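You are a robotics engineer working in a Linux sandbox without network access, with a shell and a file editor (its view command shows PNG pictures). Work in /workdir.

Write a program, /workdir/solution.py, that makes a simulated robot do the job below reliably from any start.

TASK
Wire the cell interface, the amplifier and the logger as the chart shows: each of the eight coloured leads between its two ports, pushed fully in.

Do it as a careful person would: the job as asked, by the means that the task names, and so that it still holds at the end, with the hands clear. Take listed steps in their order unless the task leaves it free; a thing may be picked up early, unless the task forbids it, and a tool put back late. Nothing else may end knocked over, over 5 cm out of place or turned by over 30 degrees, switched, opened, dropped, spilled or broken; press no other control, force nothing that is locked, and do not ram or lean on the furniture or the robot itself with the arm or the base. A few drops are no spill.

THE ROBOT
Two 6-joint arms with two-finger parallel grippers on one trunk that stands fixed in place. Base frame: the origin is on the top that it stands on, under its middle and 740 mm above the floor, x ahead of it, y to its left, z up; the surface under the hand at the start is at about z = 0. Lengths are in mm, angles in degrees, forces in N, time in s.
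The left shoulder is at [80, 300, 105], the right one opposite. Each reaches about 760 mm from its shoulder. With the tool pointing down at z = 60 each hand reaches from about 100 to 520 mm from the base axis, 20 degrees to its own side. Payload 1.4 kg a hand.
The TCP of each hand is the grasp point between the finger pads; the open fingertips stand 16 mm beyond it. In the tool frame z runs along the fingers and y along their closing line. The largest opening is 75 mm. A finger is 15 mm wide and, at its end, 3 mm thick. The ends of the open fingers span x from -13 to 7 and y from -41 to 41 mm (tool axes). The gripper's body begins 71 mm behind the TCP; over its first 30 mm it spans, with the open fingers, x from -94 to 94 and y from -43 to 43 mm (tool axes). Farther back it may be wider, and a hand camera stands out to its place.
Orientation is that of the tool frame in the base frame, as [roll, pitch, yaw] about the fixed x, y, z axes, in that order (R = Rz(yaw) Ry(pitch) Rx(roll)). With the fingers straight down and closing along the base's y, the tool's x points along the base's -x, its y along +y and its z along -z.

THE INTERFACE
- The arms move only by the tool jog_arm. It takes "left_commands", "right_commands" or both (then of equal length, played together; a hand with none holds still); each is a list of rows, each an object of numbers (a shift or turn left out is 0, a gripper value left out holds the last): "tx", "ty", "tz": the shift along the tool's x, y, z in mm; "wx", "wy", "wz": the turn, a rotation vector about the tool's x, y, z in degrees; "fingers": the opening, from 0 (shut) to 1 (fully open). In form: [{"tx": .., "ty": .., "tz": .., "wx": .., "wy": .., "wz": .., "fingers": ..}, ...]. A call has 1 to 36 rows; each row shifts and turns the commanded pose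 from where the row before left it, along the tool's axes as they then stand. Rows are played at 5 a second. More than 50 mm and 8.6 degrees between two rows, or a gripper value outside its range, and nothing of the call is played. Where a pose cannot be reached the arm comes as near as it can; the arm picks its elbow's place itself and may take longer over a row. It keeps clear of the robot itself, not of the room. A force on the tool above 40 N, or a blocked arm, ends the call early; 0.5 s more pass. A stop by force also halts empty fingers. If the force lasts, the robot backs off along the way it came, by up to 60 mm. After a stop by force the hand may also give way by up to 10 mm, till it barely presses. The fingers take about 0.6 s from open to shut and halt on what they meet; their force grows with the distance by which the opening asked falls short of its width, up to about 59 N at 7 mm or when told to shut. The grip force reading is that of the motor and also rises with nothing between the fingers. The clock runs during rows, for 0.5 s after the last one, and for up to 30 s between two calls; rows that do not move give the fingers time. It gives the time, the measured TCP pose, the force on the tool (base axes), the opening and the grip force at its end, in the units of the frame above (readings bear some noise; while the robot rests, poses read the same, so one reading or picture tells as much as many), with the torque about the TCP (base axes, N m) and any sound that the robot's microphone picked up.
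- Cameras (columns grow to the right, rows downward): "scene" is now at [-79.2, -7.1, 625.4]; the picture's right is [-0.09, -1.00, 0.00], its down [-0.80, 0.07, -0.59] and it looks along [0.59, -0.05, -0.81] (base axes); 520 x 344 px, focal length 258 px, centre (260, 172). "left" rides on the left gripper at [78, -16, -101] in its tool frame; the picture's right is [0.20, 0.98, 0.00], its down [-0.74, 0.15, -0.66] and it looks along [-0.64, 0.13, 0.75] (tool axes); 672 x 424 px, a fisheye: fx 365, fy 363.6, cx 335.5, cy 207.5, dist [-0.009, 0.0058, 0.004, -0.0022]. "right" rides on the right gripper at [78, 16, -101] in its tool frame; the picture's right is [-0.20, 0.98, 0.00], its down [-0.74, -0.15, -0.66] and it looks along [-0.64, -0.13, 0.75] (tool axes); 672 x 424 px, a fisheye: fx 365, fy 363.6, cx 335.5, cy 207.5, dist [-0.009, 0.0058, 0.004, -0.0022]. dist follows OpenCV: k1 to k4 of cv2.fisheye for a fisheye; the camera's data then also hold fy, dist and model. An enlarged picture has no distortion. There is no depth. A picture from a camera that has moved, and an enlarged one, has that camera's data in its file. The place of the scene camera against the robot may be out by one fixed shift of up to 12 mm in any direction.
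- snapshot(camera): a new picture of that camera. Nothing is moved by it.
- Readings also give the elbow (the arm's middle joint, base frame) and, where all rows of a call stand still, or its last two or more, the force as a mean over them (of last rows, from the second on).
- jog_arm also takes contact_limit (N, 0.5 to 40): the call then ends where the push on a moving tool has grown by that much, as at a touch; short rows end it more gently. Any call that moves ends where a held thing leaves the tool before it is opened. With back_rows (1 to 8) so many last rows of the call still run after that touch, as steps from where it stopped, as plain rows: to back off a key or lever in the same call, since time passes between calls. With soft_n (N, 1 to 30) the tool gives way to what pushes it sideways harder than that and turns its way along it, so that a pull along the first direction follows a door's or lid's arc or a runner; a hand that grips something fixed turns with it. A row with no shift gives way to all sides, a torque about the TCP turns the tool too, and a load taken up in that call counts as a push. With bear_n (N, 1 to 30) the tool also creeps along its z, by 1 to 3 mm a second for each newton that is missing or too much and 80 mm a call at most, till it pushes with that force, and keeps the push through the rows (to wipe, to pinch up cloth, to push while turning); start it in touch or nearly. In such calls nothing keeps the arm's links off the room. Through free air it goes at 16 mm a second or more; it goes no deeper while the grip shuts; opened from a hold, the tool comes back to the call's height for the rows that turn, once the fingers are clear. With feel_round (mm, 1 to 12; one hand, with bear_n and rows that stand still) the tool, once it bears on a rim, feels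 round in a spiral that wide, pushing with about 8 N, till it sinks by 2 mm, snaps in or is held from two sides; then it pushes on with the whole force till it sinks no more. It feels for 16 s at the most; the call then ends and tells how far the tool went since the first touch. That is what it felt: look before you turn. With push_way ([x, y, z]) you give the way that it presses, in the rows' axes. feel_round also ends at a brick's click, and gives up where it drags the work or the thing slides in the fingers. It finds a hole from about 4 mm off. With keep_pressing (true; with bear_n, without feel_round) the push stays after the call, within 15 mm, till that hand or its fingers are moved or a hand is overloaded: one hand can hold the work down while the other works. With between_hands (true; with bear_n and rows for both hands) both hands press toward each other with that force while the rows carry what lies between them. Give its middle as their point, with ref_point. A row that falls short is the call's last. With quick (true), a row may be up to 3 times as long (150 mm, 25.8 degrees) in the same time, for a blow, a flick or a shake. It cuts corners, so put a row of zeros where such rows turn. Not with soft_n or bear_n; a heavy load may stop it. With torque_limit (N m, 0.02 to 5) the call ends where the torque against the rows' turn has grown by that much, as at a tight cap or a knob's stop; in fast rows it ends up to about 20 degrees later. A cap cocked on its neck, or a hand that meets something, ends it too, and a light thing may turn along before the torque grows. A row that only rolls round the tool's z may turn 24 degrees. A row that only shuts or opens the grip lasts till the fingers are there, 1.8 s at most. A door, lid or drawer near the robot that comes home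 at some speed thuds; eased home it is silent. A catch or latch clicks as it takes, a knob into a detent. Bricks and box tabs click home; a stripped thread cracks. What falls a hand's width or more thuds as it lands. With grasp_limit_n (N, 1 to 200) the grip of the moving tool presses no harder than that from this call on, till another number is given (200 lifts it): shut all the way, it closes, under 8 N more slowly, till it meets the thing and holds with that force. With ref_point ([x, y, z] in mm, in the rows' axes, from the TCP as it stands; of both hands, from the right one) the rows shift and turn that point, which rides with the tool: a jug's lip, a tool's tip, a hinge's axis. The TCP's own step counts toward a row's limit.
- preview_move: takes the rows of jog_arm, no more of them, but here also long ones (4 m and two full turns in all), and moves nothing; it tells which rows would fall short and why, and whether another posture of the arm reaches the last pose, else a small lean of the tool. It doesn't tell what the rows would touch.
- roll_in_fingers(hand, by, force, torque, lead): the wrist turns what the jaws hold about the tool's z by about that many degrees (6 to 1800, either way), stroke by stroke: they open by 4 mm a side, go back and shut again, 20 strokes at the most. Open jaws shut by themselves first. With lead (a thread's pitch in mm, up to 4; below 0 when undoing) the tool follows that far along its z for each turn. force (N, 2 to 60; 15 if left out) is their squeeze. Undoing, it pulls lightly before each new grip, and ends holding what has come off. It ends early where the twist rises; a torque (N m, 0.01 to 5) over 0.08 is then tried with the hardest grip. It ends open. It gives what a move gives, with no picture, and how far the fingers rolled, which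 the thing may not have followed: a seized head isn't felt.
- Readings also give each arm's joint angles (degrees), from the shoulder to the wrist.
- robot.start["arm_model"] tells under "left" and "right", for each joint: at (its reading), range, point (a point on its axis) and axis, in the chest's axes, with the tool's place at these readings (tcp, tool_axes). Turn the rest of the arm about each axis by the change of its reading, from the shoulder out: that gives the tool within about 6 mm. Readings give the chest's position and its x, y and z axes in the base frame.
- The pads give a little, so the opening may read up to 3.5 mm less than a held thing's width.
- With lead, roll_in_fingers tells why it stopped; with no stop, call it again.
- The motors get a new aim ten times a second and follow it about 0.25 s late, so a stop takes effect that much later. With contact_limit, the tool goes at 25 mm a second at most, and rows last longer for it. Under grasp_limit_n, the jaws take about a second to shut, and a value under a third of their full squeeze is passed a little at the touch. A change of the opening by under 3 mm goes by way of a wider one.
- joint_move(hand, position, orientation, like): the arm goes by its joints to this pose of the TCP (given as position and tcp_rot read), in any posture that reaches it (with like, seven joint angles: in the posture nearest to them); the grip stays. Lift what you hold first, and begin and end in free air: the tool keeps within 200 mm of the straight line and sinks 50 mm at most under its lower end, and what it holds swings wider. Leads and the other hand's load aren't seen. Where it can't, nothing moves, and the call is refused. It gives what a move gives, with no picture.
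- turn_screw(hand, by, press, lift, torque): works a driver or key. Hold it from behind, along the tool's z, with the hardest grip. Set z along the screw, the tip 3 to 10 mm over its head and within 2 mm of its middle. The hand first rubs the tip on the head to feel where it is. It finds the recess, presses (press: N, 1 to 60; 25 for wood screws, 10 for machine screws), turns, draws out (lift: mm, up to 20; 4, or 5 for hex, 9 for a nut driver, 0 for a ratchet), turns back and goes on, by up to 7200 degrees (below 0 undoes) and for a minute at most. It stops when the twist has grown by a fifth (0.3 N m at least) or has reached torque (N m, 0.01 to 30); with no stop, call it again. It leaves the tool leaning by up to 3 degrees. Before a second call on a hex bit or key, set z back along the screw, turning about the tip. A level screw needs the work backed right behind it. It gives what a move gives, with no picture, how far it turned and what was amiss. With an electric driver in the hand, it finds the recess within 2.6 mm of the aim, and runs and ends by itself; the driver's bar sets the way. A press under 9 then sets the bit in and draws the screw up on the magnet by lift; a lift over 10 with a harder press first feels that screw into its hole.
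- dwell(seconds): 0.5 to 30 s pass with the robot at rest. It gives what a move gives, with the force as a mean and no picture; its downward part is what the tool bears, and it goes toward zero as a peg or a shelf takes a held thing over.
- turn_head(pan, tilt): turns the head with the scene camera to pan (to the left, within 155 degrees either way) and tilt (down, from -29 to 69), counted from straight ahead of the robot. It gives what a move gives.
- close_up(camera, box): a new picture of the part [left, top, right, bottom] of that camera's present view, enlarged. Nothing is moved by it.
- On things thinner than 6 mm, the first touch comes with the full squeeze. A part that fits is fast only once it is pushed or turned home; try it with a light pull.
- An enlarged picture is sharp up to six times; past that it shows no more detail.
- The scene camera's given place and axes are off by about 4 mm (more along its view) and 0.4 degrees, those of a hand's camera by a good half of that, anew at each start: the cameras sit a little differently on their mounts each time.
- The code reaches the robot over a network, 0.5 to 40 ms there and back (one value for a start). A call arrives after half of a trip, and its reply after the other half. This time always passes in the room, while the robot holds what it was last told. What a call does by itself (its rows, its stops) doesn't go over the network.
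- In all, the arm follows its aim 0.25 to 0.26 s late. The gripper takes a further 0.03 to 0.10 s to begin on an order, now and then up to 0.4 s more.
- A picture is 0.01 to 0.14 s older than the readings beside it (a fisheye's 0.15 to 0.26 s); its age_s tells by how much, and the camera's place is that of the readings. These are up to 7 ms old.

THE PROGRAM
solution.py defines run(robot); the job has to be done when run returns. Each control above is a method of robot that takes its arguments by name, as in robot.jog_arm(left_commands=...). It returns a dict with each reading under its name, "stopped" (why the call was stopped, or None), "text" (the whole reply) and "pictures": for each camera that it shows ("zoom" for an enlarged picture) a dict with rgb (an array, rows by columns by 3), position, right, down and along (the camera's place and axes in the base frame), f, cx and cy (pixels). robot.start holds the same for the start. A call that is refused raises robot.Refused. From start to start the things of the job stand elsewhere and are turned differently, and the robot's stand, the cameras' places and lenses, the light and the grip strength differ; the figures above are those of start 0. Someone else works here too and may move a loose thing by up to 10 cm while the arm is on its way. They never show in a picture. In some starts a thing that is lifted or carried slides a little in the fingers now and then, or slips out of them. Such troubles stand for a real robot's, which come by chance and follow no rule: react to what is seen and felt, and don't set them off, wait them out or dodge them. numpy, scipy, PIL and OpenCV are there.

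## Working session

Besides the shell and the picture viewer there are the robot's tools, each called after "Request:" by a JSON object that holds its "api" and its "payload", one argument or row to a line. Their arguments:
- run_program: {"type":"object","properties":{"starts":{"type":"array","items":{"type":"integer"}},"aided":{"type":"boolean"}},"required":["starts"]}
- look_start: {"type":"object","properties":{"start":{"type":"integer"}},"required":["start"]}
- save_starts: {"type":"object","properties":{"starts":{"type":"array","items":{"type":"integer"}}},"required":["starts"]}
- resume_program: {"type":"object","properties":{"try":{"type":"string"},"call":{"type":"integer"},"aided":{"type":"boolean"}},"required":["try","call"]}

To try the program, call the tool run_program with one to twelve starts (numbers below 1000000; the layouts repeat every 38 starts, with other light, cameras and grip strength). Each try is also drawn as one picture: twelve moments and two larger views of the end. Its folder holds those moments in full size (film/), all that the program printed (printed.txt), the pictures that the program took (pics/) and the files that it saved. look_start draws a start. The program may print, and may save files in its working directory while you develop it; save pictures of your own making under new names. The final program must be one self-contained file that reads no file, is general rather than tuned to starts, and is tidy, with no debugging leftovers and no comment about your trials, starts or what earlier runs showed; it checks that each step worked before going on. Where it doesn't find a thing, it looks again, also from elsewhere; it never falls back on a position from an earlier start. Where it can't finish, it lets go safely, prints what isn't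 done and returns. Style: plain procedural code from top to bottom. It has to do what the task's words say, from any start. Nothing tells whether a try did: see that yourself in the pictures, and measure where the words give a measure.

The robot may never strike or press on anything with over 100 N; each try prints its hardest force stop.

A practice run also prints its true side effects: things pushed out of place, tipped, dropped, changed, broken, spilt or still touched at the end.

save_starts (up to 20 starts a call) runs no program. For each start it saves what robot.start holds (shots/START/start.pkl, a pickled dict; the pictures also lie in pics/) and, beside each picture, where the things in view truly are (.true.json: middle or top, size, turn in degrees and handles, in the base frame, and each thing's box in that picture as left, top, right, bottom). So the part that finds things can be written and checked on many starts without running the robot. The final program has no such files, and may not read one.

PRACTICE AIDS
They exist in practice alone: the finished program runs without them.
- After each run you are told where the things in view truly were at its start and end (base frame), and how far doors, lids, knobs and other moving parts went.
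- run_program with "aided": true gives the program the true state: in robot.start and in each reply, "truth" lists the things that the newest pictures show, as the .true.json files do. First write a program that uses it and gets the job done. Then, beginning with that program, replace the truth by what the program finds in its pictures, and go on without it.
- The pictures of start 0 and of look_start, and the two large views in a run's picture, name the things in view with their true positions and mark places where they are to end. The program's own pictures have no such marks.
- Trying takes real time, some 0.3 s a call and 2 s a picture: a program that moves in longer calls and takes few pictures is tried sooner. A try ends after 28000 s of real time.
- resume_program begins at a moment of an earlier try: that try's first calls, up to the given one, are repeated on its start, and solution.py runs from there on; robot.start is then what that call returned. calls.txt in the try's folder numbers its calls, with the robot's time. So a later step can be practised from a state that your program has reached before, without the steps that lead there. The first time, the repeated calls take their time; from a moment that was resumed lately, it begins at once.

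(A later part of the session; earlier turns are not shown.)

View /workdir/tmp/n12.png

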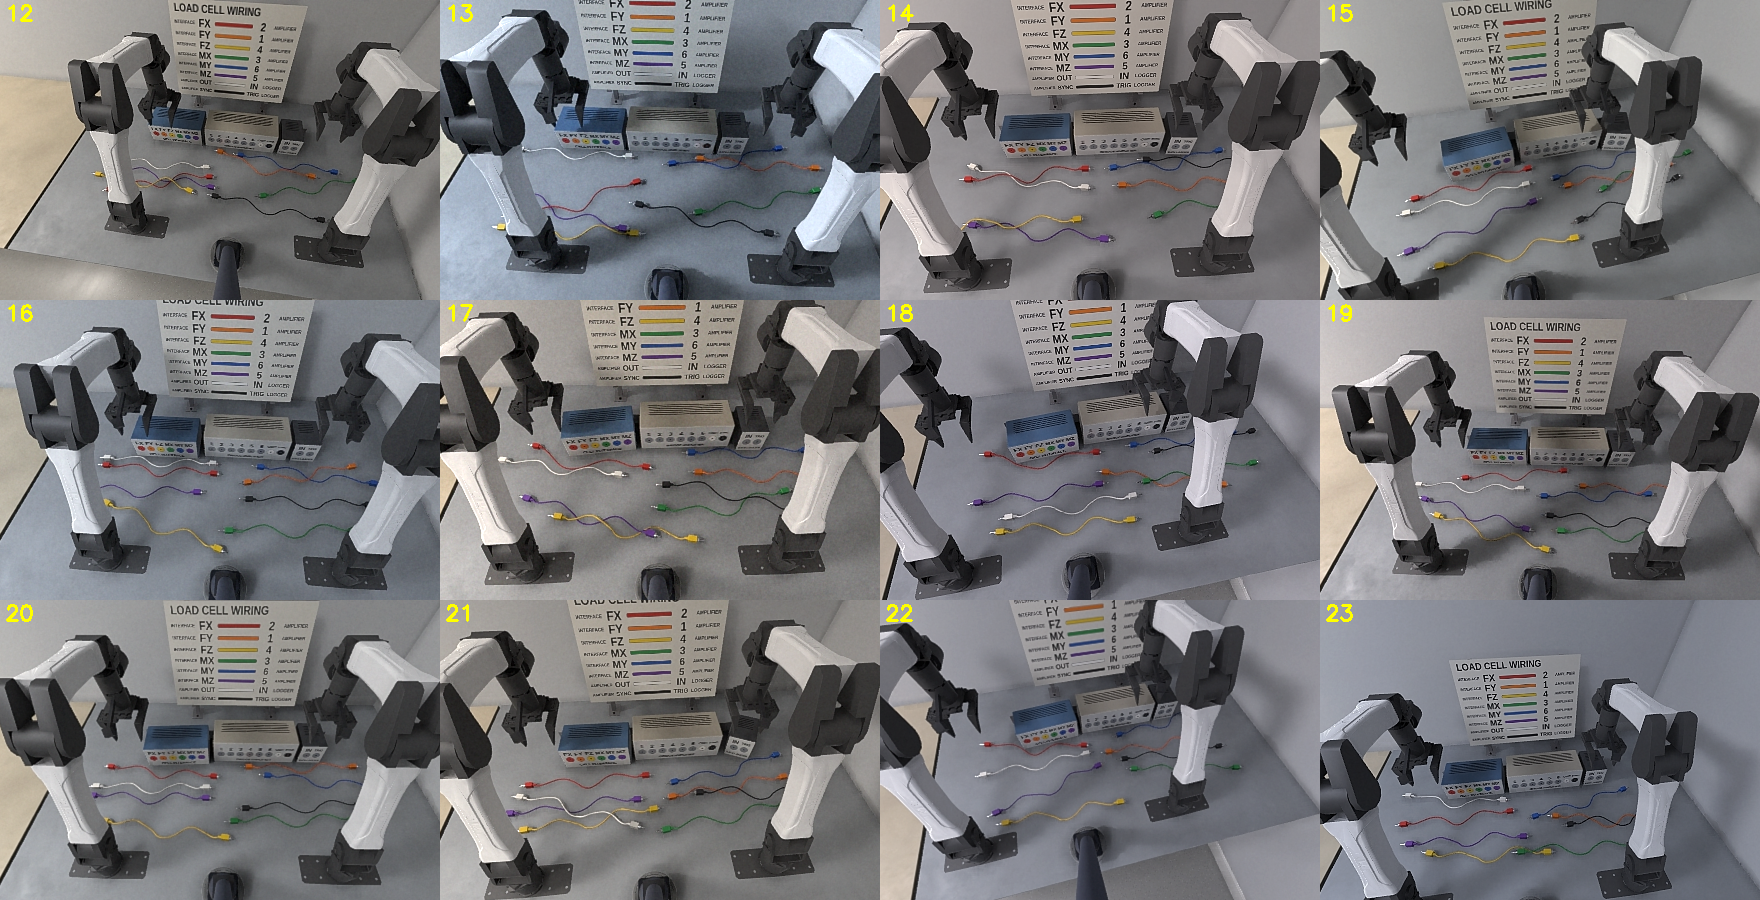

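View /workdir/tmp/n24.png

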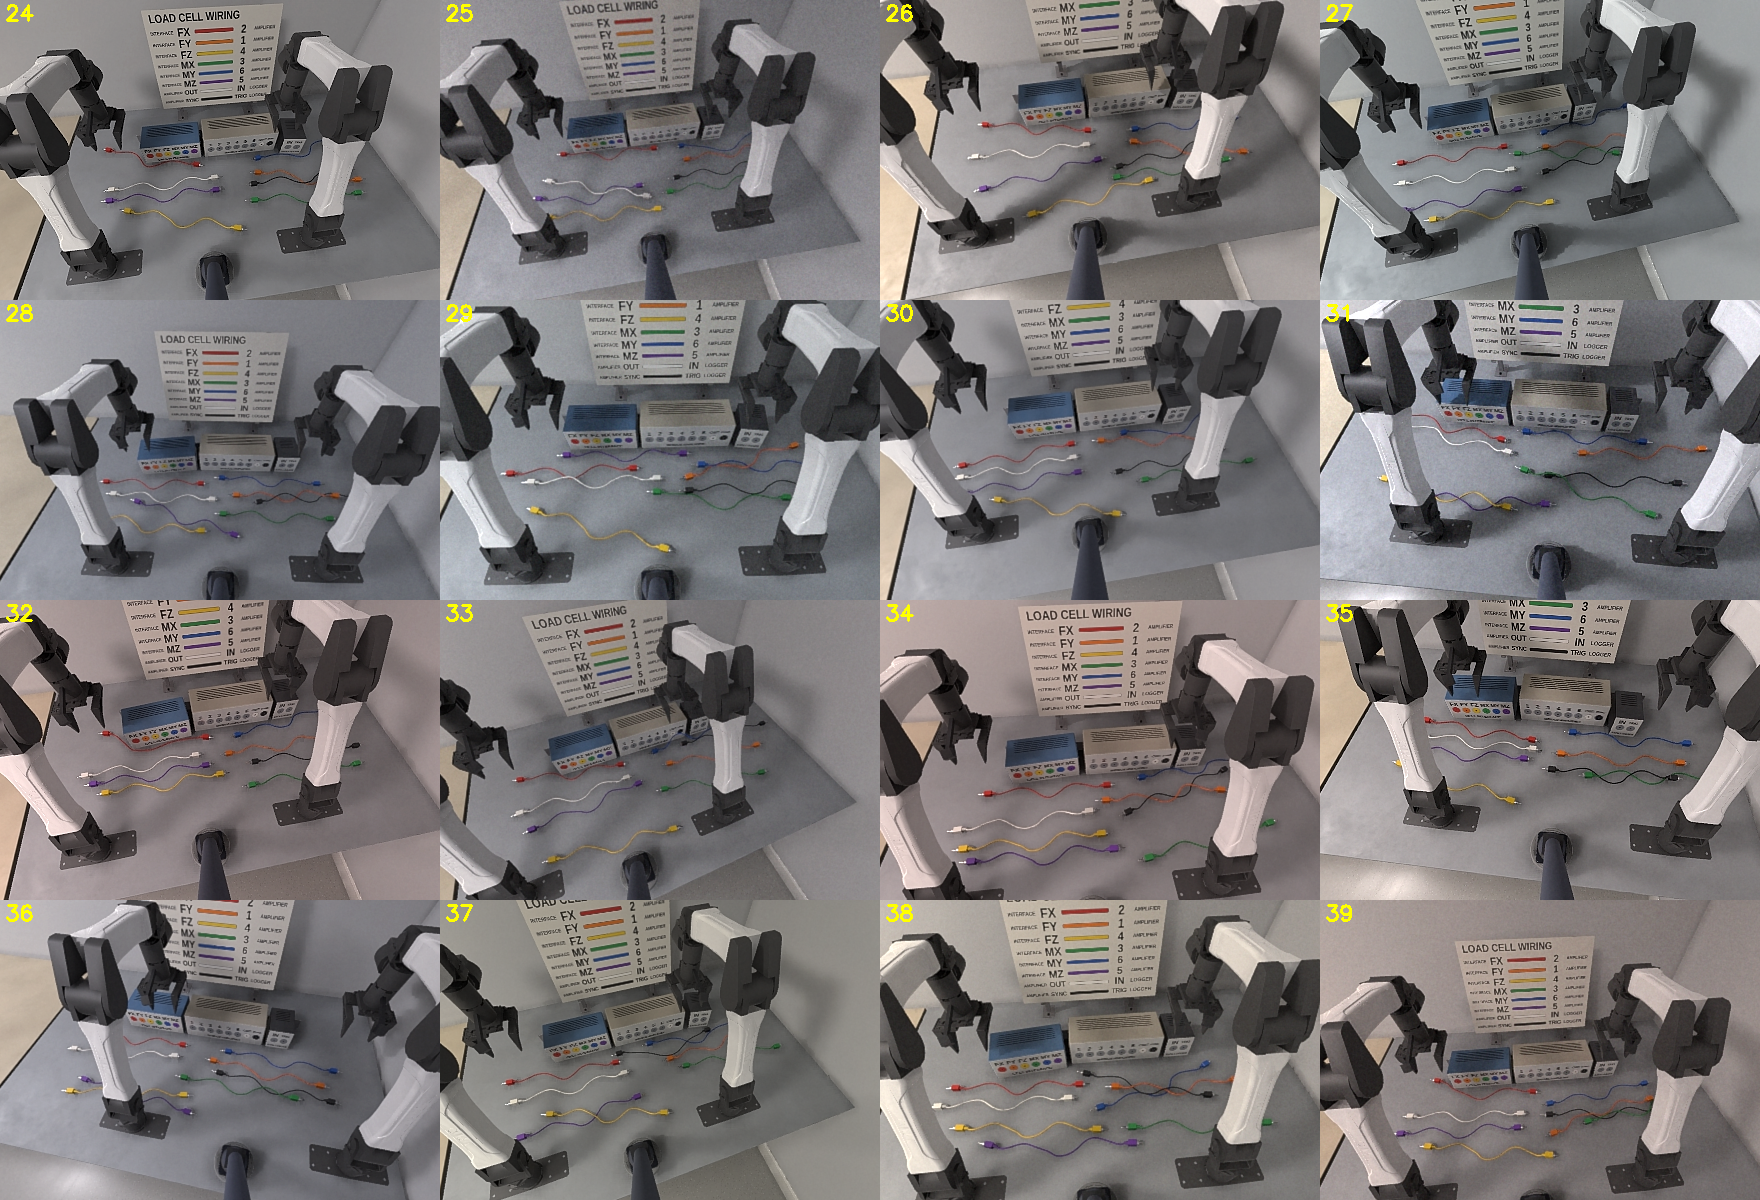

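```bash
cd /workdir; cat > solution.py <<'EOF'
import time, numpy as np
def run(robot):
    print(robot.start.get('truth'))
    print([m for m in dir(robot) if not m.startswith('_')])
    for box in ([140,100,230,180],[220,100,310,180],[280,100,370,180],[90,170,180,230],[220,165,310,225],[150,0,330,120]):
        t=time.time()
        r=robot.close_up(camera='scene',box=box)
        p=r['pictures']['zoom']
        print(time.time()-t, r['text'], {k:(v if k!='rgb' else v.shape) for k,v in p.items()})
    r=robot.close_up(camera='right',box=[420,20,560,120])
    print({k:(v if k!='rgb' else v.shape) for k,v in r['pictures']['zoom'].items()})
    r=robot.close_up(camera='right',box=[140,10,260,100])
    r=robot.close_up(camera='left',box=[430,0,540,70])
    t=time.time()
    r=robot.jog_arm(left_commands=[{'tz':-20}]*5,right_commands=[{'tz':-20}]*5)
    print(time.time()-t, r['text'], list(r['pictures']), list(r))
    t=time.time()
    r=robot.jog_arm(left_commands=[{'tx':20}]*5,right_commands=[{'tx':20}]*5)
    print(time.time()-t, r['text'], list(r['pictures']))
    r=robot.snapshot(camera='left')
    print(r['text'], list(r))
    r=robot.preview_move(left_commands=[{'tx':-500}])
    print(r['text'], list(r))
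    r=robot.preview_move(left_commands=[{'tx':-50}])
    print(r['text'], list(r))
EOF
```

```text
(no output)
```

Request:
{"api": "run_program", "payload": {
  "starts": [0],
  "aided": true
}}

```text
start 0: the program ran to its end; ended at 3 s after 14 calls; force stops 0; side effects: none; picture: runs/004_start0/film.png
truly, at the start (base frame, mm): yellow lead middle [206.0, 156.0, 3.0]; yellow plug middle [223.0, 339.0, 7.0], turned -78.0 degrees; yellow plug middle [185.0, -25.0, 7.0], turned -112.0 degrees; purple lead middle [151.0, 73.0, 3.0]; purple plug middle [172.0, 256.0, 7.0], turned 147.0 degrees; purple plug middle [141.0, -110.0, 7.0], turned -177.0 degrees; white lead middle [290.0, 229.0, 3.0]; white plug middle [293.0, 412.0, 7.0], turned -70.0 degrees; white plug middle [286.0, 47.0, 7.0], turned -106.0 degrees; red lead middle [341.0, 196.0, 3.0]; red plug middle [351.0, 378.0, 7.0], turned -76.0 degrees; red plug middle [329.0, 14.0, 7.0], turned -113.0 degrees; green lead middle [174.0, -290.0, 3.0]; green plug middle [184.0, -107.0, 7.0], turned -72.0 degrees; green plug middle [163.0, -471.0, 7.0], turned -109.0 degrees; black lead middle [306.0, -171.0, 6.0]
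truly, at the end (base frame, mm): yellow lead middle [206.0, 156.0, 3.0]; yellow plug middle [223.0, 339.0, 7.0], turned -78.0 degrees; yellow plug middle [185.0, -25.0, 7.0], turned -112.0 degrees; purple lead middle [151.0, 73.0, 3.0]; purple plug middle [172.0, 256.0, 7.0], turned 147.0 degrees; purple plug middle [141.0, -110.0, 7.0], turned -177.0 degrees; white lead middle [290.0, 229.0, 3.0]; white plug middle [293.0, 412.0, 7.0], turned -70.0 degrees; white plug middle [286.0, 47.0, 7.0], turned -106.0 degrees; red lead middle [341.0, 196.0, 3.0]; red plug middle [351.0, 378.0, 7.0], turned -76.0 degrees; red plug middle [329.0, 14.0, 7.0], turned -113.0 degrees; green lead middle [174.0, -290.0, 3.0]; green plug middle [184.0, -107.0, 7.0], turned -72.0 degrees; green plug middle [163.0, -471.0, 7.0], turned -109.0 degrees; black lead middle [306.0, -171.0, 6.0]
.9]
right_ft_force: [-4.9, -0.5, -1.9]
right_wrist_torque: [0.04, 0.0, -0.04]
right_gripper_width: 74.9
right_finger_force: 0.0
right_joint angles: [0.2, 25.5, 0.0, 66.5, 87.8, 89.8, 0.3]
right_elbow: [193.0, -299.0, 343.1]
right hand out of reach, approached as far as the arm can: row 2 (row 2: joint 4 at its end (1 is at the shoulder); short by 15.0 mm and 0.0 degrees)
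left joints allow a turn about the tool's z of: [120.0, -120.0]
right joints allow a turn about the tool's z of: [120.0, -120.0]
chest position: [0.0, 0.0, 104.9]
chest axes: [[1.0, 0.0, 0.0], [0.0, 1.0, 0.0], [0.0, 0.0, 1.0]]
head pan, tilt: [-5.1, 53.8] [] ['stopped', 'text', 't', 'left_position', 'left_tcp_rot', 'left_ft_force', 'left_wrist_torque', 'left_gripper_width', 'left_finger_force', 'left_joint angles', 'left_elbow', 'left hand out of reach, approached as far as the arm can', 'right_position', 'right_tcp_rot', 'right_ft_force', 'right_wrist_torque', 'right_gripper_width', 'right_finger_force', 'right_joint angles', 'right_elbow', 'right hand out of reach, approached as far as the arm can', "left joints allow a turn about the tool's z of", "right joints allow a turn about the tool's z of", 'chest position', 'chest axes', 'head pan, tilt', 'truth', 'pictures']
0.6044137477874756 t: 2.6
left_position: [298.4, 298.2, 154.6]
left_tcp_rot: [-179.8, 0.3, 180.0]
left_ft_force: [4.5, 0.7, 2.9]
left_wrist_torque: [0.03, 0.05, -0.03]
left_gripper_width: 74.9
left_finger_force: 0.0
left_joint angles: [0.2, 2.3, 0.0, 95.5, 81.9, 89.8, 0.2]
left_elbow: [90.2, 300.1, 368.8]
right_position: [298.2, -300.2, 154.1]
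right_tcp_rot: [179.9, -0.1, 179.8]
right_ft_force: [4.3, 0.0, 2.1]
right_wrist_torque: [0.03, 0.06, -0.03]
right_gripper_width: 74.9
right_finger_force: 0.0
right_joint angles: [-0.2, 2.5, 0.0, 95.4, 82.1, 89.9, 0.1]
right_elbow: [92.0, -300.0, 369.1]
left joints allow a turn about the tool's z of: [120.0, -120.0]
right joints allow a turn about the tool's z of: [120.0, -120.0]
chest position: [0.0, 0.0, 104.9]
chest axes: [[1.0, 0.0, 0.0], [0.0, 1.0, 0.0], [0.0, 0.0, 1.0]]
head pan, tilt: [-5.1, 53.8] []
taken ['stopped', 'text', 'taken', 'truth', 'pictures']
left hand would fall short: row 1 (row 1: joint 4 at its end (1 is at the shoulder); short by 398.0 mm and 0.0 degrees; no clear posture reaches the last pose from here) ['stopped', 'text', 'left hand would fall short', 'truth', 'pictures']
every row is in reach ['stopped', 'text', 'every row is in reach', 'truth', 'pictures']
```

```bash
cd /workdir; ls -R runs/004_start0 | head -60; cut -c1-700 runs/004_start0/printed.txt | head -40; cat runs/004_start0/calls.txt; python3 -c "
import cv2,glob,numpy as np
fs=sorted(glob.glob('runs/004_start0/pics/*zoom*.png'))
print(fs)
ims=[cv2.imread(f) for f in fs]
print([i.shape for i in ims])
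"
```

```text
runs/004_start0:
calls.txt
film
film.png
pics
printed.txt
solution.py

runs/004_start0/film:
00_0s.png
01_0s.png
02_0s.png
03_0s.png
04_0s.png
05_0s.png
06_3s.png
07_3s.png
08_3s.png
09_3s.png
10_3s.png
11_3s.png

runs/004_start0/pics:
000_left.json
000_left.png
000_right.json
000_right.png
000_scene.json
000_scene.png
001_zoom.json
001_zoom.png
002_zoom.json
002_zoom.png
003_zoom.json
003_zoom.png
004_zoom.json
004_zoom.png
005_zoom.json
005_zoom.png
006_zoom.json
006_zoom.png
007_zoom.json
007_zoom.png
008_zoom.json
008_zoom.png
009_zoom.json
009_zoom.png
012_left.json
012_left.png
[{'name': 'yellow lead', 'centre': [206.0, 156.0, 3.0], 'corners': [[188.0, -1.0, 7.0], [188.0, -1.0, 7.0], [221.0, 315.0, 7.0], [221.0, 315.0, 7.0]], 'top_z': 7.0}, {'name': 'yellow plug', 'centre': [223.0, 339.0, 7.0], 'size': [14.0, 14.0, 51.0], 'yaw': -78.0, 'tilt': 90, 'foot_top_z': [0.0, 14.0]}, {'name': 'yellow plug', 'centre': [185.0, -25.0, 7.0], 'size': [14.0, 14.0, 51.0], 'yaw': -112.0, 'tilt': 90, 'foot_top_z': [0.0, 14.0]}, {'name': 'purple lead', 'centre': [151.0, 73.0, 3.0], 'corners': [[161.0, 231.0, 7.0], [143.0, -87.0, 7.0], [143.0, -87.0, 7.0], [165.0, 234.0, 7.0]], 'top_z': 7.0}, {'name': 'purple plug', 'centre': [172.0, 256.0, 7.0], 'size': [14.0, 14.0, 51.0], 'yaw': 147
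['Refused', 'start']
0.6157283782958984 4.30 times; it has an f, cx and cy of its own {'position': array([-79.2,  -7.1, 625.4]), 'right': array([-0.0885, -0.9961,  0.    ]), 'down': array([-0.8039,  0.0714, -0.5904]), 'along': array([ 0.5881, -0.0522, -0.8071]), 'f': 1107.3, 'cx': 582.5, 'cy': 309.6, 'age_s': 0.055, 'rgb': (344, 520, 3)}
0.42920708656311035 4.30 times; it has an f, cx and cy of its own {'position': array([-79.2,  -7.1, 625.4]), 'right': array([-0.0885, -0.9961,  0.    ]), 'down': array([-0.8039,  0.0714, -0.5904]), 'along': array([ 0.5881, -0.0522, -0.8071]), 'f': 1107.3, 'cx': 238.5, 'cy': 309.6, 'age_s': 0.042, 'rgb': (344, 520, 3)}
0.3746652603149414 4.30 times; it has an f, cx and cy of its own {'position': array([-79.2,  -7.1, 625.4]), 'right': array([-0.0885, -0.9961,  0.    ]), 'down': array([-0.8039,  0.0714, -0.5904]), 'along': array([ 0.5881, -0.0522, -0.8071]), 'f': 1107.3, 'cx': -19.5, 'cy': 309.6, 'age_s': 0.052, 'rgb': (344, 520, 3)}
0.3524138927459717 5.73 times; it has an f, cx and cy of its own {'position': array([-79.2,  -7.1, 625.4]), 'right': array([-0.0885, -0.9961,  0.    ]), 'down': array([-0.8039,  0.0714, -0.5904]), 'along': array([ 0.5881, -0.0522, -0.8071]), 'f': 1476.4, 'cx': 976.7, 'cy': 11.5, 'age_s': 0.029, 'rgb': (344, 520, 3)}
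0.35744524002075195 5.73 times; it has an f, cx and cy of its own {'position': array([-79.2,  -7.1, 625.4]), 'right': array([-0.0885, -0.9961,  0.    ]), 'down': array([-0.8039,  0.0714, -0.5904]), 'along': array([ 0.5881, -0.0522, -0.8071]), 'f': 1476.4, 'cx': 231.3, 'cy': 40.1, 'age_s': 0.039, 'rgb': (344, 520, 3)}
0.3562154769897461 2.87 times; it has an f, cx and cy of its own {'position': array([-79.2,  -7.1, 625.4]), 'right': array([-0.0885, -0.9961,  0.    ]), 'down': array([-0.8039,  0.0714, -0.5904]), 'along': array([ 0.5881, -0.0522, -0.8071]), 'f': 738.2, 'cx': 317.3, 'cy': 493.1, 'age_s': 0.049, 'rgb': (344, 520, 3)}
{'position': array([ 319.8, -282.4,  231. ]), 'right': array([0.2035, 0.979 , 0.003 ]), 'down': array([ 0.7367, -0.1551,  0.6583]), 'along': array([ 0.645 , -0.1318, -0.7528]), 'f': 1209.1, 'cx': -291.3, 'cy': 890.9, 'age_s': 0.168, 'rgb': (672, 672, 3)}
0.48455095291137695 t: 1.1
left_position: [399.7, 297.7, 155.3]
left_tcp_rot: [-179.8, 0.9, -179.9]
left_ft_force: [6.0, 0.3, 2.3]
left_wrist_torque: [0.0, -0.04, -0.01]
left_gripper_width: 74.9
left_finger_force: 0.0
left_joint angles: [0.2, 25.3, 0.0, 66.4, 87.3, 89.8, 0.3]
left_elbow: [193.1, 298.9, 344.0]
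left hand out of reach, approached as far as the arm can: row 2 (row 2: joint 4 at its end (1 is at the shoulder); short by 5.0 mm and 0.0 degrees)
right_position: [397.1, -298.0, 154.6]
right_tcp_rot: [179.8, 0.2, 179.9]
right_ft_force: [-4.9, -0.5, -1.9]
right_wrist_torque: [0.04, 0.0, -0.04]
right_gripper_width: 74.9
right_finger_force: 0.0
right_joint angles: [0.2, 25.5, 0.0, 66.5, 87.8, 89.8, 0.3]
right_elbow: [193.0, -299.0, 343.1]
right hand out of reach, approached as far as the arm can: row 2 (row 2: joint 4 at its end (1 is at the shoulder); short by 15.0 mm and 0.0 degrees)
left joints allow a turn about the tool's z of: [120.0, -120.0]
right joints allow a turn about the tool's z of: [120.0, -120.0]
chest position: [0.0, 0.0, 104.9]
chest axes: [[1.0, 0.0, 0.0], [0.0, 1.0, 0.0], [0.0, 0.0, 1.0]]
head pan, tilt: [-5.1, 53.8] [] ['stopped', 'text', 't', 'left_position', 'left_tcp_rot', 'left_ft_force', 'left_wrist_torque', 'left_gripper_width', 'left_finger_force', 'left_joint angles', 'left_elbow', 'left hand out of reach, approached as far as the arm can', 'right_position', 'right_tcp_rot', 'right_ft_force', 'right_wrist_torque', 'right_gripper_width', 'right_finger_force', 'right_joint angles', 'right_elbow', 'right hand out of reach, approached as far as the arm can', "left joints allow a turn about the tool's z of", "right joints allow a turn about the tool's z of", 'chest position', 'chest axes', 'head pan, tilt', 'truth', 'pictures']
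0.6044137477874756 t: 2.6
left_position: [298.4, 298.2, 154.6]
left_tcp_rot: [-179.8, 0.3, 180.0]
left_ft_force: [4.5, 0.7, 2.9]
left_wrist_torque: [0.03, 0.05, -0.03]
left_gripper_width: 74.9
left_finger_force: 0.0
1 0.1 s close_up
2 0.1 s close_up
3 0.1 s close_up
4 0.1 s close_up
5 0.1 s close_up
6 0.1 s close_up
7 0.1 s close_up
8 0.1 s close_up
9 0.2 s close_up
10 1.1 s jog_arm
11 2.6 s jog_arm
12 2.6 s snapshot
13 2.6 s preview_move
14 2.6 s preview_move
['runs/004_start0/pics/001_zoom.png', 'runs/004_start0/pics/002_zoom.png', 'runs/004_start0/pics/003_zoom.png', 'runs/004_start0/pics/004_zoom.png', 'runs/004_start0/pics/005_zoom.png', 'runs/004_start0/pics/006_zoom.png', 'runs/004_start0/pics/007_zoom.png', 'runs/004_start0/pics/008_zoom.png', 'runs/004_start0/pics/009_zoom.png']
[(344, 520, 3), (344, 520, 3), (344, 520, 3), (344, 520, 3), (344, 520, 3), (344, 520, 3), (672, 672, 3), (672, 672, 3), (672, 672, 3)]
```

```bash
cd /workdir; python3 -c "
import cv2,glob,numpy as np
fs=sorted(glob.glob('runs/004_start0/pics/*zoom*.png'))
ims=[cv2.imread(f) for f in fs]
a=np.vstack([np.hstack(ims[:3]),np.hstack(ims[3:6])])
b=np.hstack([cv2.resize(i,(520,520),interpolation=cv2.INTER_AREA) for i in ims[6:]])
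cv2.imwrite('tmp/a.png',np.vstack([a,b]))
"
```

```text
(no output)
```

View /workdir/tmp/a.png

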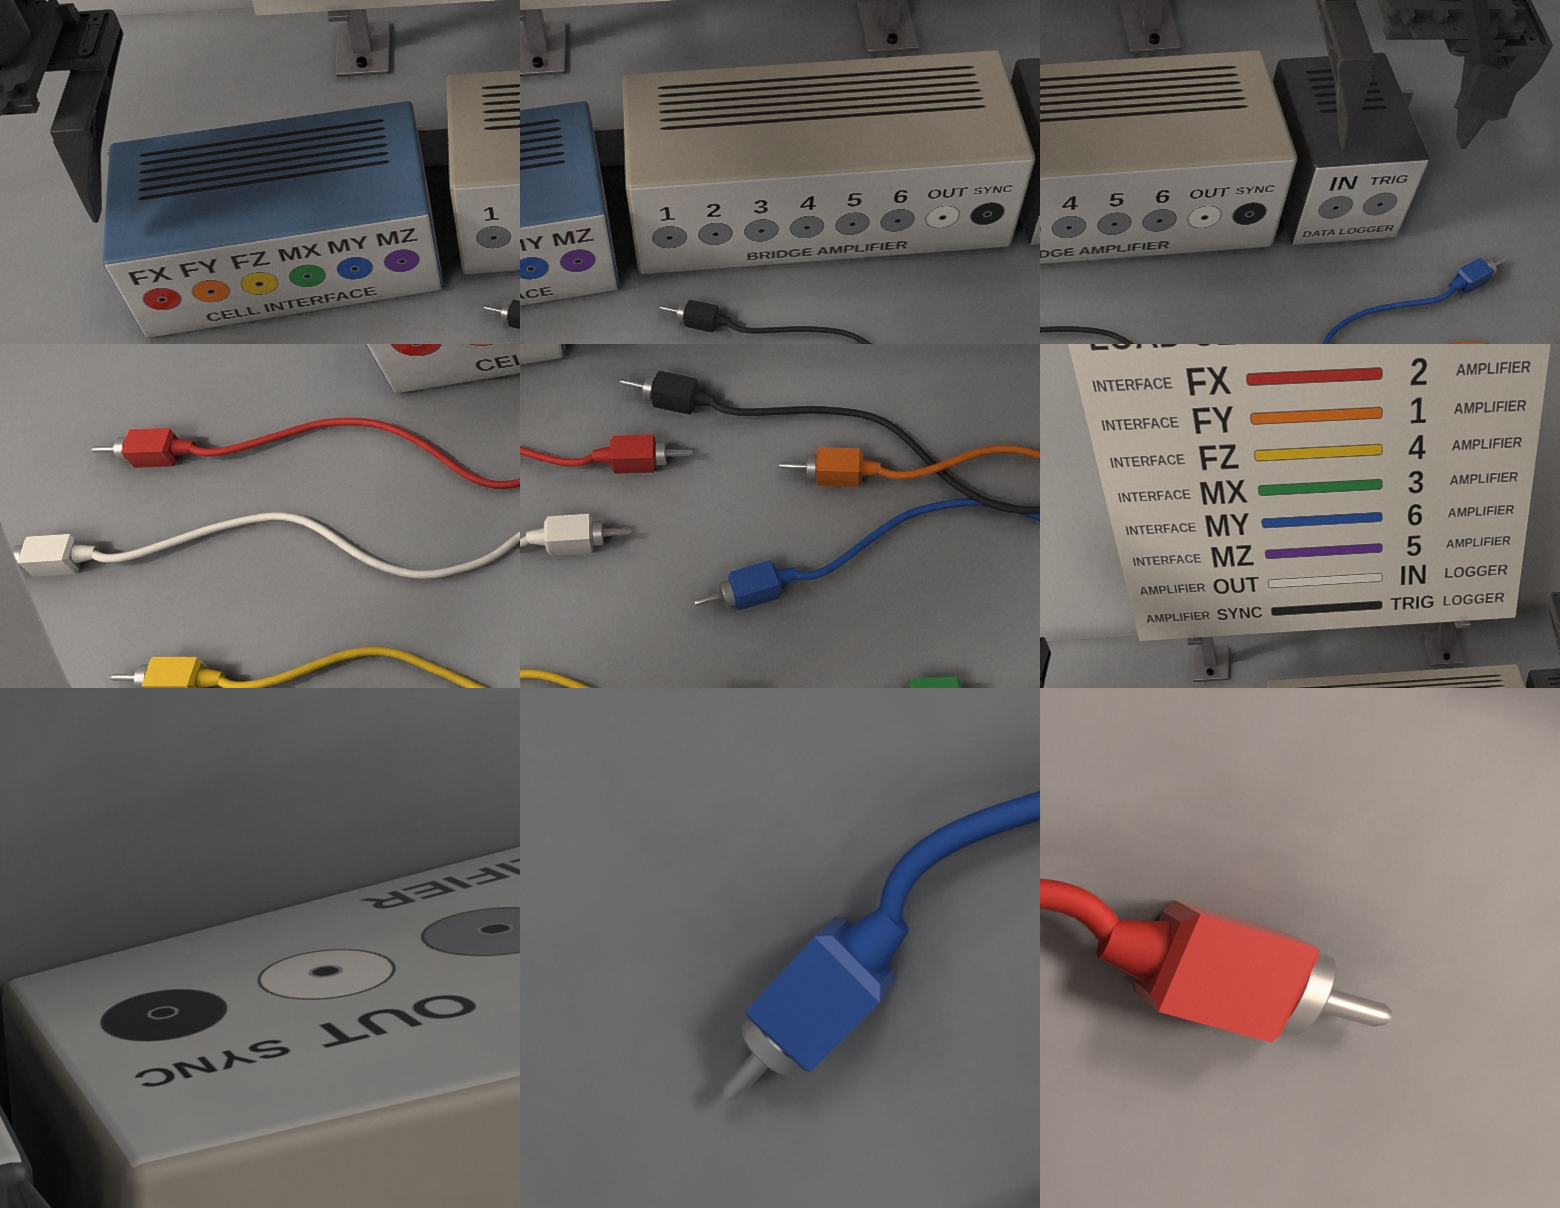

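View /workdir/runs/004_start0/film.png

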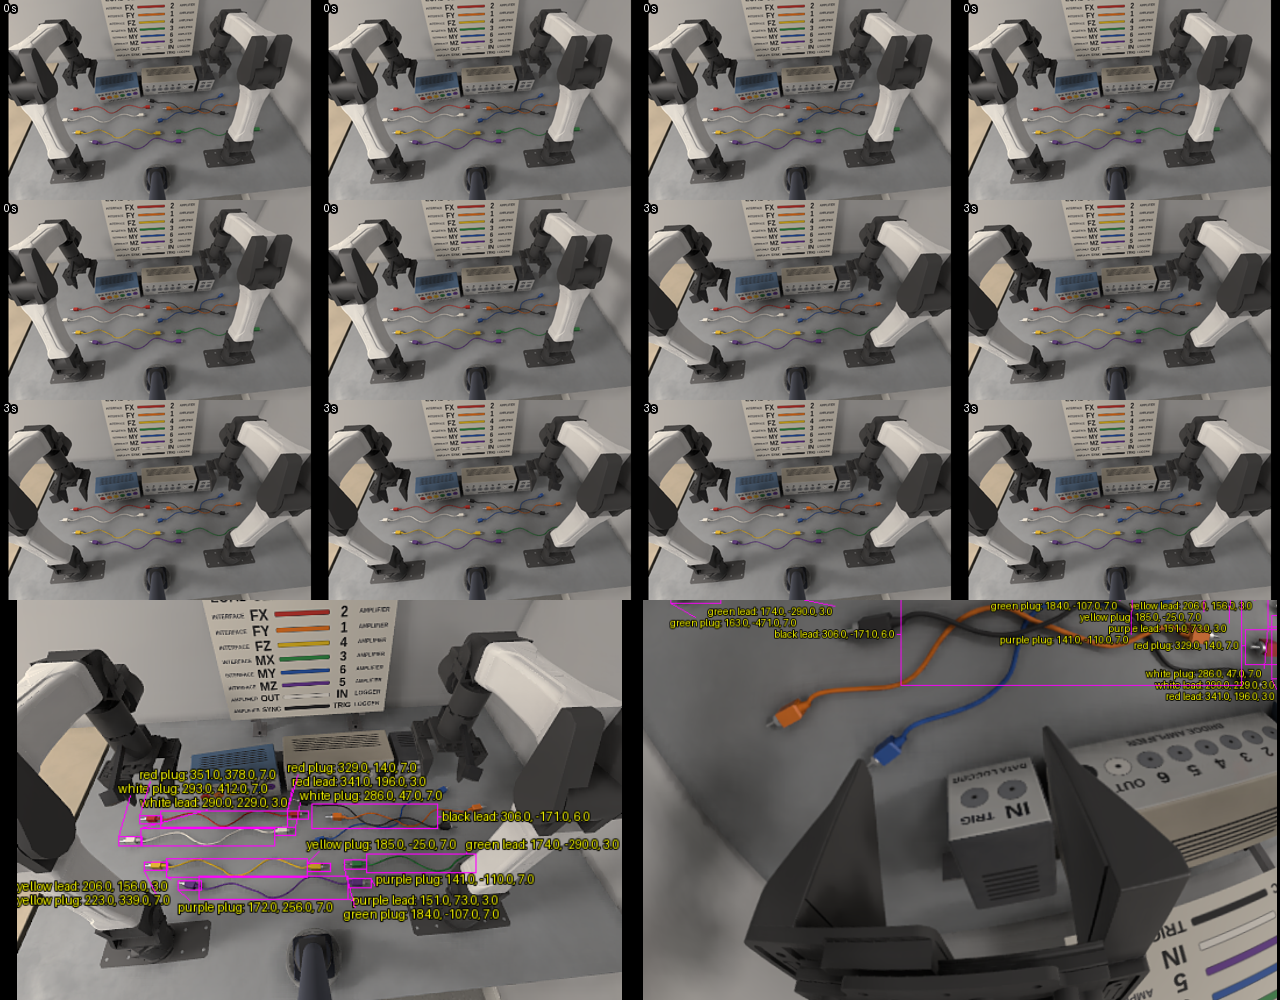

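```bash
cd /workdir; mkdir -p dev; cat > dev/kin.py <<'EOF'
import time
import numpy as np
import cv2
from scipy.spatial.transform import Rotation

SIDE = {'left': 1, 'right': -1}
UPPER, FORE, FORE_BEND, WRIST = 264.0, 252.24, 13.76, 74.0
TOOL = np.array([44.2, 0.0, 166.7])
LOW = np.array([-148, -88, 2, -88, -88, -118.0])
HIGH = np.array([148, 118, 175, 88, 88, 118.0])


def rot(axis, deg):
    return Rotation.from_euler(axis, deg, degrees=True).as_matrix()


def frame(R=np.eye(3), p=(0, 0, 0)):
    T = np.eye(4)
    T[:3, :3], T[:3, 3] = R, p
    return T


def inv(T):
    return frame(T[:3, :3].T, -T[:3, :3].T @ T[:3, 3])


def fk(hand, q):
    a, b, c = np.radians([q[1], q[1] + q[2] - FORE_BEND, q[1] + q[2] + q[3]])
    r = 20 + UPPER * np.sin(a) + FORE * np.sin(b) + WRIST * np.sin(c)
    z = 105 + UPPER * np.cos(a) + FORE * np.cos(b) + WRIST * np.cos(c)
    Z = rot('z', q[0])
    R = Z @ rot('y', np.degrees(c)) @ rot('x', q[4]) @ rot('z', q[5])
    return frame(R, np.array([60, 300 * SIDE[hand], 0]) + Z @ [r, 0, z] + R @ TOOL)


def ik(hand, T):
    R = T[:3, :3]
    w = T[:3, 3] - R @ TOOL - [60, 300 * SIDE[hand], 105]
    q0 = np.degrees(np.arctan2(w[1], w[0]))
    M = rot('z', -q0) @ R
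    c = np.arctan2(M[0, 2], M[2, 2]) % (2 * np.pi)
    q4 = np.degrees(np.arcsin(np.clip(-M[1, 2], -1, 1)))
    q5 = np.degrees(np.arctan2(M[1, 0], M[1, 1]))
    r, z = np.hypot(w[0], w[1]) - 20 - WRIST * np.sin(c), w[2] - WRIST * np.cos(c)
    k = (r * r + z * z - UPPER ** 2 - FORE ** 2) / (2 * UPPER * FORE)
    if abs(k) > 1:
        return None
    e = np.arccos(k)
    a = np.arctan2(r, z) - np.arctan2(FORE * np.sin(e), UPPER + FORE * np.cos(e))
    q1, q2 = np.degrees(a), np.degrees(e) + FORE_BEND
    return np.array([q0, q1, q2, np.degrees(c) - q1 - q2, q4, q5])


def tcp(reply, hand):
    return frame(Rotation.from_euler('xyz', reply[hand + '_tcp_rot'], degrees=True).as_matrix(), reply[hand + '_position'])


def tool_pose(p, heading, tilt):
    return frame(rot('z', heading) @ rot('y', 180 - tilt), p)


def step(A, B):
    D = inv(A) @ B
    w = Rotation.from_matrix(D[:3, :3]).as_rotvec(degrees=True)
    return dict(zip(('tx', 'ty', 'tz', 'wx', 'wy', 'wz'), map(float, [*D[:3, 3], *w])))
EOF
cat > tmp/t.py <<'EOF'
import sys; sys.path.insert(0,'dev')
from kin import *
import pickle
np.set_printoptions(precision=2,suppress=True,linewidth=200)
for i in range(0,38,5):
    d=pickle.load(open(f'shots/{i}/start.pkl','rb'))
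    for h in SIDE:
        m=d['arm_model'][h]
        T=frame(np.array(m['tool_axes']).T,np.array(m['tcp'])+[0,0,105])
        p=d['pictures'][h]
        C=frame(np.array([p['right'],p['down'],p['along']]).T,p['position'])
        X=inv(tcp(d,h))@C
        print(i,h,ik(h,T),m['at'],ik(h,tcp(d,h)), X[:3,3],Rotation.from_matrix(X[:3,:3]).as_rotvec(degrees=True),p['f'],p['cx'],p['cy'],p['dist'])
    print(d['pictures']['scene']['position'],d['pictures']['scene']['f'],d['head pan, tilt'])
print(ik('left',fk('left',[10,20,80,50,20,30])))
EOF
python3 tmp/t.py
```

```text
0 left [-0.25 24.76 75.19 79.78  0.21 -0.31] [0.24, 24.71, 0.0, 75.35, 79.66, 89.79, 0.3] [-0.23 24.75 75.24 79.71  0.2  -0.33] [  78.2   -15.71 -100.66] [-34.39 -27.99  74.64] 365.0 335.5 207.5 [-0.01  0.01  0.   -0.  ]
0 right [ 0.18 24.95 72.62 82.35 -0.14  0.28] [0.18, 24.89, 0.0, 72.81, 82.22, 89.85, 0.28] [ 0.2  24.97 72.57 82.36 -0.1   0.3 ] [  78.45   15.94 -100.21] [-29.59 -36.23  96.76] 365.0 335.5 207.5 [-0.01  0.01  0.   -0.  ]
[-79.2  -7.1 625.4] 257.5 [-5.1, 53.8]
5 left [-0.15 24.83 73.38 81.51  0.29 -0.26] [0.15, 24.77, 0.0, 73.56, 81.38, 89.71, 0.26] [-0.16 24.8  73.33 81.57  0.3  -0.26] [ 77.9  -15.69 -99.83] [-34.47 -27.94  74.72] 365.0 335.5 207.5 [-0.01  0.01  0.   -0.  ]
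5 right [ 0.22 24.92 72.64 82.25 -0.18  0.34] [0.23, 24.87, 0.0, 72.83, 82.11, 89.83, 0.35] [ 0.25 24.91 72.63 82.26 -0.2   0.35] [  78.38   15.51 -100.12] [-29.56 -36.25  96.88] 365.0 335.5 207.5 [-0.01  0.01  0.   -0.  ]
[-80.5   3.7 623.6] 252.4 [2.7, 55.1]
10 left [-0.23 24.69 76.17 78.81  0.16 -0.35] [0.23, 24.63, 0.0, 76.33, 78.69, 89.84, 0.35] [-0.22 24.7  76.18 78.82  0.2  -0.32] [  78.    -16.81 -100.55] [-34.42 -27.98  74.76] 365.0 335.5 207.5 [-0.01  0.01  0.   -0.  ]
10 right [ 0.26 24.99 72.56 82.62 -0.21  0.35] [0.26, 24.93, 0.0, 72.73, 82.5, 89.79, 0.35] [ 0.26 25.03 72.51 82.66 -0.2   0.36] [  77.98   16.71 -100.27] [-29.52 -36.3   96.88] 365.0 335.5 207.5 [-0.01  0.01  0.   -0.  ]
[-83.  -18.8 623.3] 248.6 [-13.7, 55.4]
15 left [-0.23 24.9  73.27 81.66  0.21 -0.31] [0.23, 24.85, 0.0, 73.43, 81.55, 89.79, 0.32] [-0.22 24.87 73.31 81.62  0.2  -0.32] [  77.88  -15.91 -100.32] [-34.28 -28.    74.71] 365.0 335.5 207.5 [-0.01  0.01  0.   -0.  ]
15 right [ 0.25 24.98 72.61 82.47 -0.12  0.38] [0.24, 24.9, 0.0, 72.82, 82.33, 89.88, 0.37] [ 0.21 25.04 72.54 82.52 -0.1   0.31] [  78.7    16.14 -100.33] [-29.52 -36.32  96.82] 365.0 335.5 207.5 [-0.01  0.01  0.   -0.  ]
[-81.8 -17.  624.1] 236.9 [-12.3, 54.7]
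20 left [-0.24 24.91 72.55 82.68  0.18 -0.34] [0.25, 24.86, 0.0, 72.74, 82.55, 89.82, 0.35] [-0.23 24.84 72.66 82.61  0.2  -0.33] [  78.2   -16.71 -100.41] [-34.27 -28.    74.72] 365.0 335.5 207.5 [-0.01  0.01  0.   -0.  ]
20 right [ 0.21 25.01 72.52 82.31 -0.13  0.36] [0.22, 24.93, 0.0, 72.75, 82.17, 89.88, 0.37] [ 0.26 24.93 72.62 82.24 -0.1   0.36] [  77.48   16.34 -100.24] [-29.44 -36.31  96.89] 365.0 335.5 207.5 [-0.01  0.01  0.   -0.  ]
[-80.2   1.9 623.9] 223.2 [1.4, 54.9]
25 left [-0.27 25.02 72.41 82.49  0.21 -0.38] [0.28, 24.96, 0.0, 72.59, 82.36, 89.79, 0.39] [-0.26 25.02 72.42 82.46  0.2  -0.36] [  77.75  -16.11 -100.38] [-34.38 -27.99  74.65] 365.0 335.5 207.5 [-0.01  0.01  0.   -0.  ]
25 right [ 0.25 24.96 72.65 82.07 -0.2   0.32] [0.25, 24.89, 0.0, 72.84, 81.95, 89.8, 0.32] [ 0.25 24.95 72.65 82.1  -0.2   0.35] [  78.7    16.11 -100.36] [-29.59 -36.28  96.76] 365.0 335.5 207.5 [-0.01  0.01  0.   -0.  ]
[-86.7 -11.5 617.9] 194.6 [-8.9, 59.3]
30 left [-0.29 25.   72.63 82.24  0.19 -0.34] [0.28, 24.93, 0.0, 72.83, 82.11, 89.81, 0.33] [-0.28 25.03 72.6  82.28  0.2  -0.38] [  78.65  -16.41 -100.18] [-34.37 -28.12  74.77] 365.0 335.5 207.5 [-0.01  0.01  0.   -0.  ]
30 right [ 0.21 24.94 72.63 82.09 -0.2   0.25] [0.21, 24.89, 0.0, 72.82, 81.96, 89.8, 0.26] [ 0.21 25.   72.53 82.17 -0.2   0.21] [  77.68   16.55 -100.25] [-29.53 -36.43  96.9 ] 365.0 335.5 207.5 [-0.01  0.01  0.   -0.  ]
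[-95.1 -10.3 610.6] 209.8 [-9.1, 65.4]
35 left [-0.23 24.64 76.5  78.49  0.17 -0.33] [0.23, 24.58, 0.0, 76.69, 78.36, 89.83, 0.33] [-0.22 24.58 76.6  78.41  0.2  -0.32] [  78.13  -16.61 -100.49] [-34.41 -27.9   74.79] 365.0 335.5 207.5 [-0.01  0.01  0.   -0.  ]
35 right [ 0.21 24.94 72.63 82.45 -0.12  0.63] [0.22, 24.88, 0.0, 72.82, 82.32, 89.88, 0.63] [ 0.23 24.89 72.69 82.41 -0.1   0.63] [  78.02   16.73 -100.27] [-29.54 -36.16  96.94] 365.0 335.5 207.5 [-0.01  0.01  0.   -0.  ]
[-91.6   7.9 613.1] 234.1 [6.7, 63.2]
[10. 20. 80. 50. 20. 30.]
```

```bash
cd /workdir; cat > dev/exp_common.py <<'EOF'
import pickle
np.set_printoptions(precision=2,suppress=True,linewidth=200)
CMD={}
LOG=[]
def rows_to(hand, A, B, mm=40, deg=7):
    qa,qb=ik(hand,A),ik(hand,B)
    n=1
    while True:
        Ts=[A]+[fk(hand,qa+(qb-qa)*k/n) for k in range(1,n)]+[B]
        rows=[step(a,b) for a,b in zip(Ts,Ts[1:])]
        if all(np.linalg.norm([r['tx'],r['ty'],r['tz']])<mm and np.linalg.norm([r['wx'],r['wy'],r['wz']])<deg for r in rows): return rows
        n+=1
def line_rows(A,B,mm=20,deg=5):
    D=inv(A)@B
    w=Rotation.from_matrix(D[:3,:3]).as_rotvec()
    n=int(max(np.linalg.norm(D[:3,3])/mm,np.degrees(np.linalg.norm(w))/deg))+1
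    Ts=[A@frame(Rotation.from_rotvec(w*k/n).as_matrix(),D[:3,3]*k/n) for k in range(n+1)]
    return [step(a,b) for a,b in zip(Ts,Ts[1:])]
def go(robot,hand,B,fingers=None,line=False,mm=None,rest=1,**kw):
    rows=line_rows(CMD[hand],B,mm or 20) if line else rows_to(hand,CMD[hand],B)
    rows+= [{} for _ in range(rest)]
    rows=[dict(r) if r else {'tx':0.0} for r in rows]
    if fingers is not None:
        for r in rows: r['fingers']=fingers
    for k in range(0,len(rows),36):
        r=robot.jog_arm(**{hand+'_commands':rows[k:k+36]},**kw)
        if r['stopped']: print('STOP',r['stopped']); break
    CMD[hand]=B.copy()
    for k in r:
        if 'reach' in k: print(k,r[k])
    return r
def show(r,hand,tag=''):
    T=tcp(r,hand)
    e=Rotation.from_matrix(T[:3,:3]@CMD[hand][:3,:3].T).as_rotvec(degrees=True)
    print(tag,hand,'t',r['t'],'p',T[:3,3],'err',T[:3,3]-CMD[hand][:3,3],e,'dq',ik(hand,T)-ik(hand,CMD[hand]),'F',r[hand+'_ft_force'],'w',r[hand+'_gripper_width'],r[hand+'_finger_force'])
def init(robot):
    for h in SIDE: CMD[h]=tcp(robot.start,h)
def keep(tag,r,state=None):
    LOG.append((tag,r,state))
def dump(name='log.pkl'):
    pickle.dump(LOG,open(name,'wb'))
EOF
cat > dev/e1.py <<'EOF'
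def run(robot):
    init(robot)
    h='left'
    r=go(robot,h,tool_pose([330,300,150],0,20)); show(r,h,'up')
    r=go(robot,h,tool_pose([330,150,80],0,25)); show(r,h,'there')
    for k in range(3):
        r=robot.jog_arm(left_commands=[{'tx':0}]*2); show(r,h,'zero')
    for ax in range(3):
        for s in (1,-1,-1,1):
            for k in range(5):
                B=CMD[h].copy(); B[ax,3]+=s*1.0
                r=go(robot,h,B,line=True,rest=0); show(r,h,f'ax{ax} {s}')
    r=robot.dwell(seconds=2); show(r,h,'dwell')
    print(r['text'])
EOF
cat dev/kin.py dev/exp_common.py dev/e1.py > solution.py
```

```text
(no output)
```

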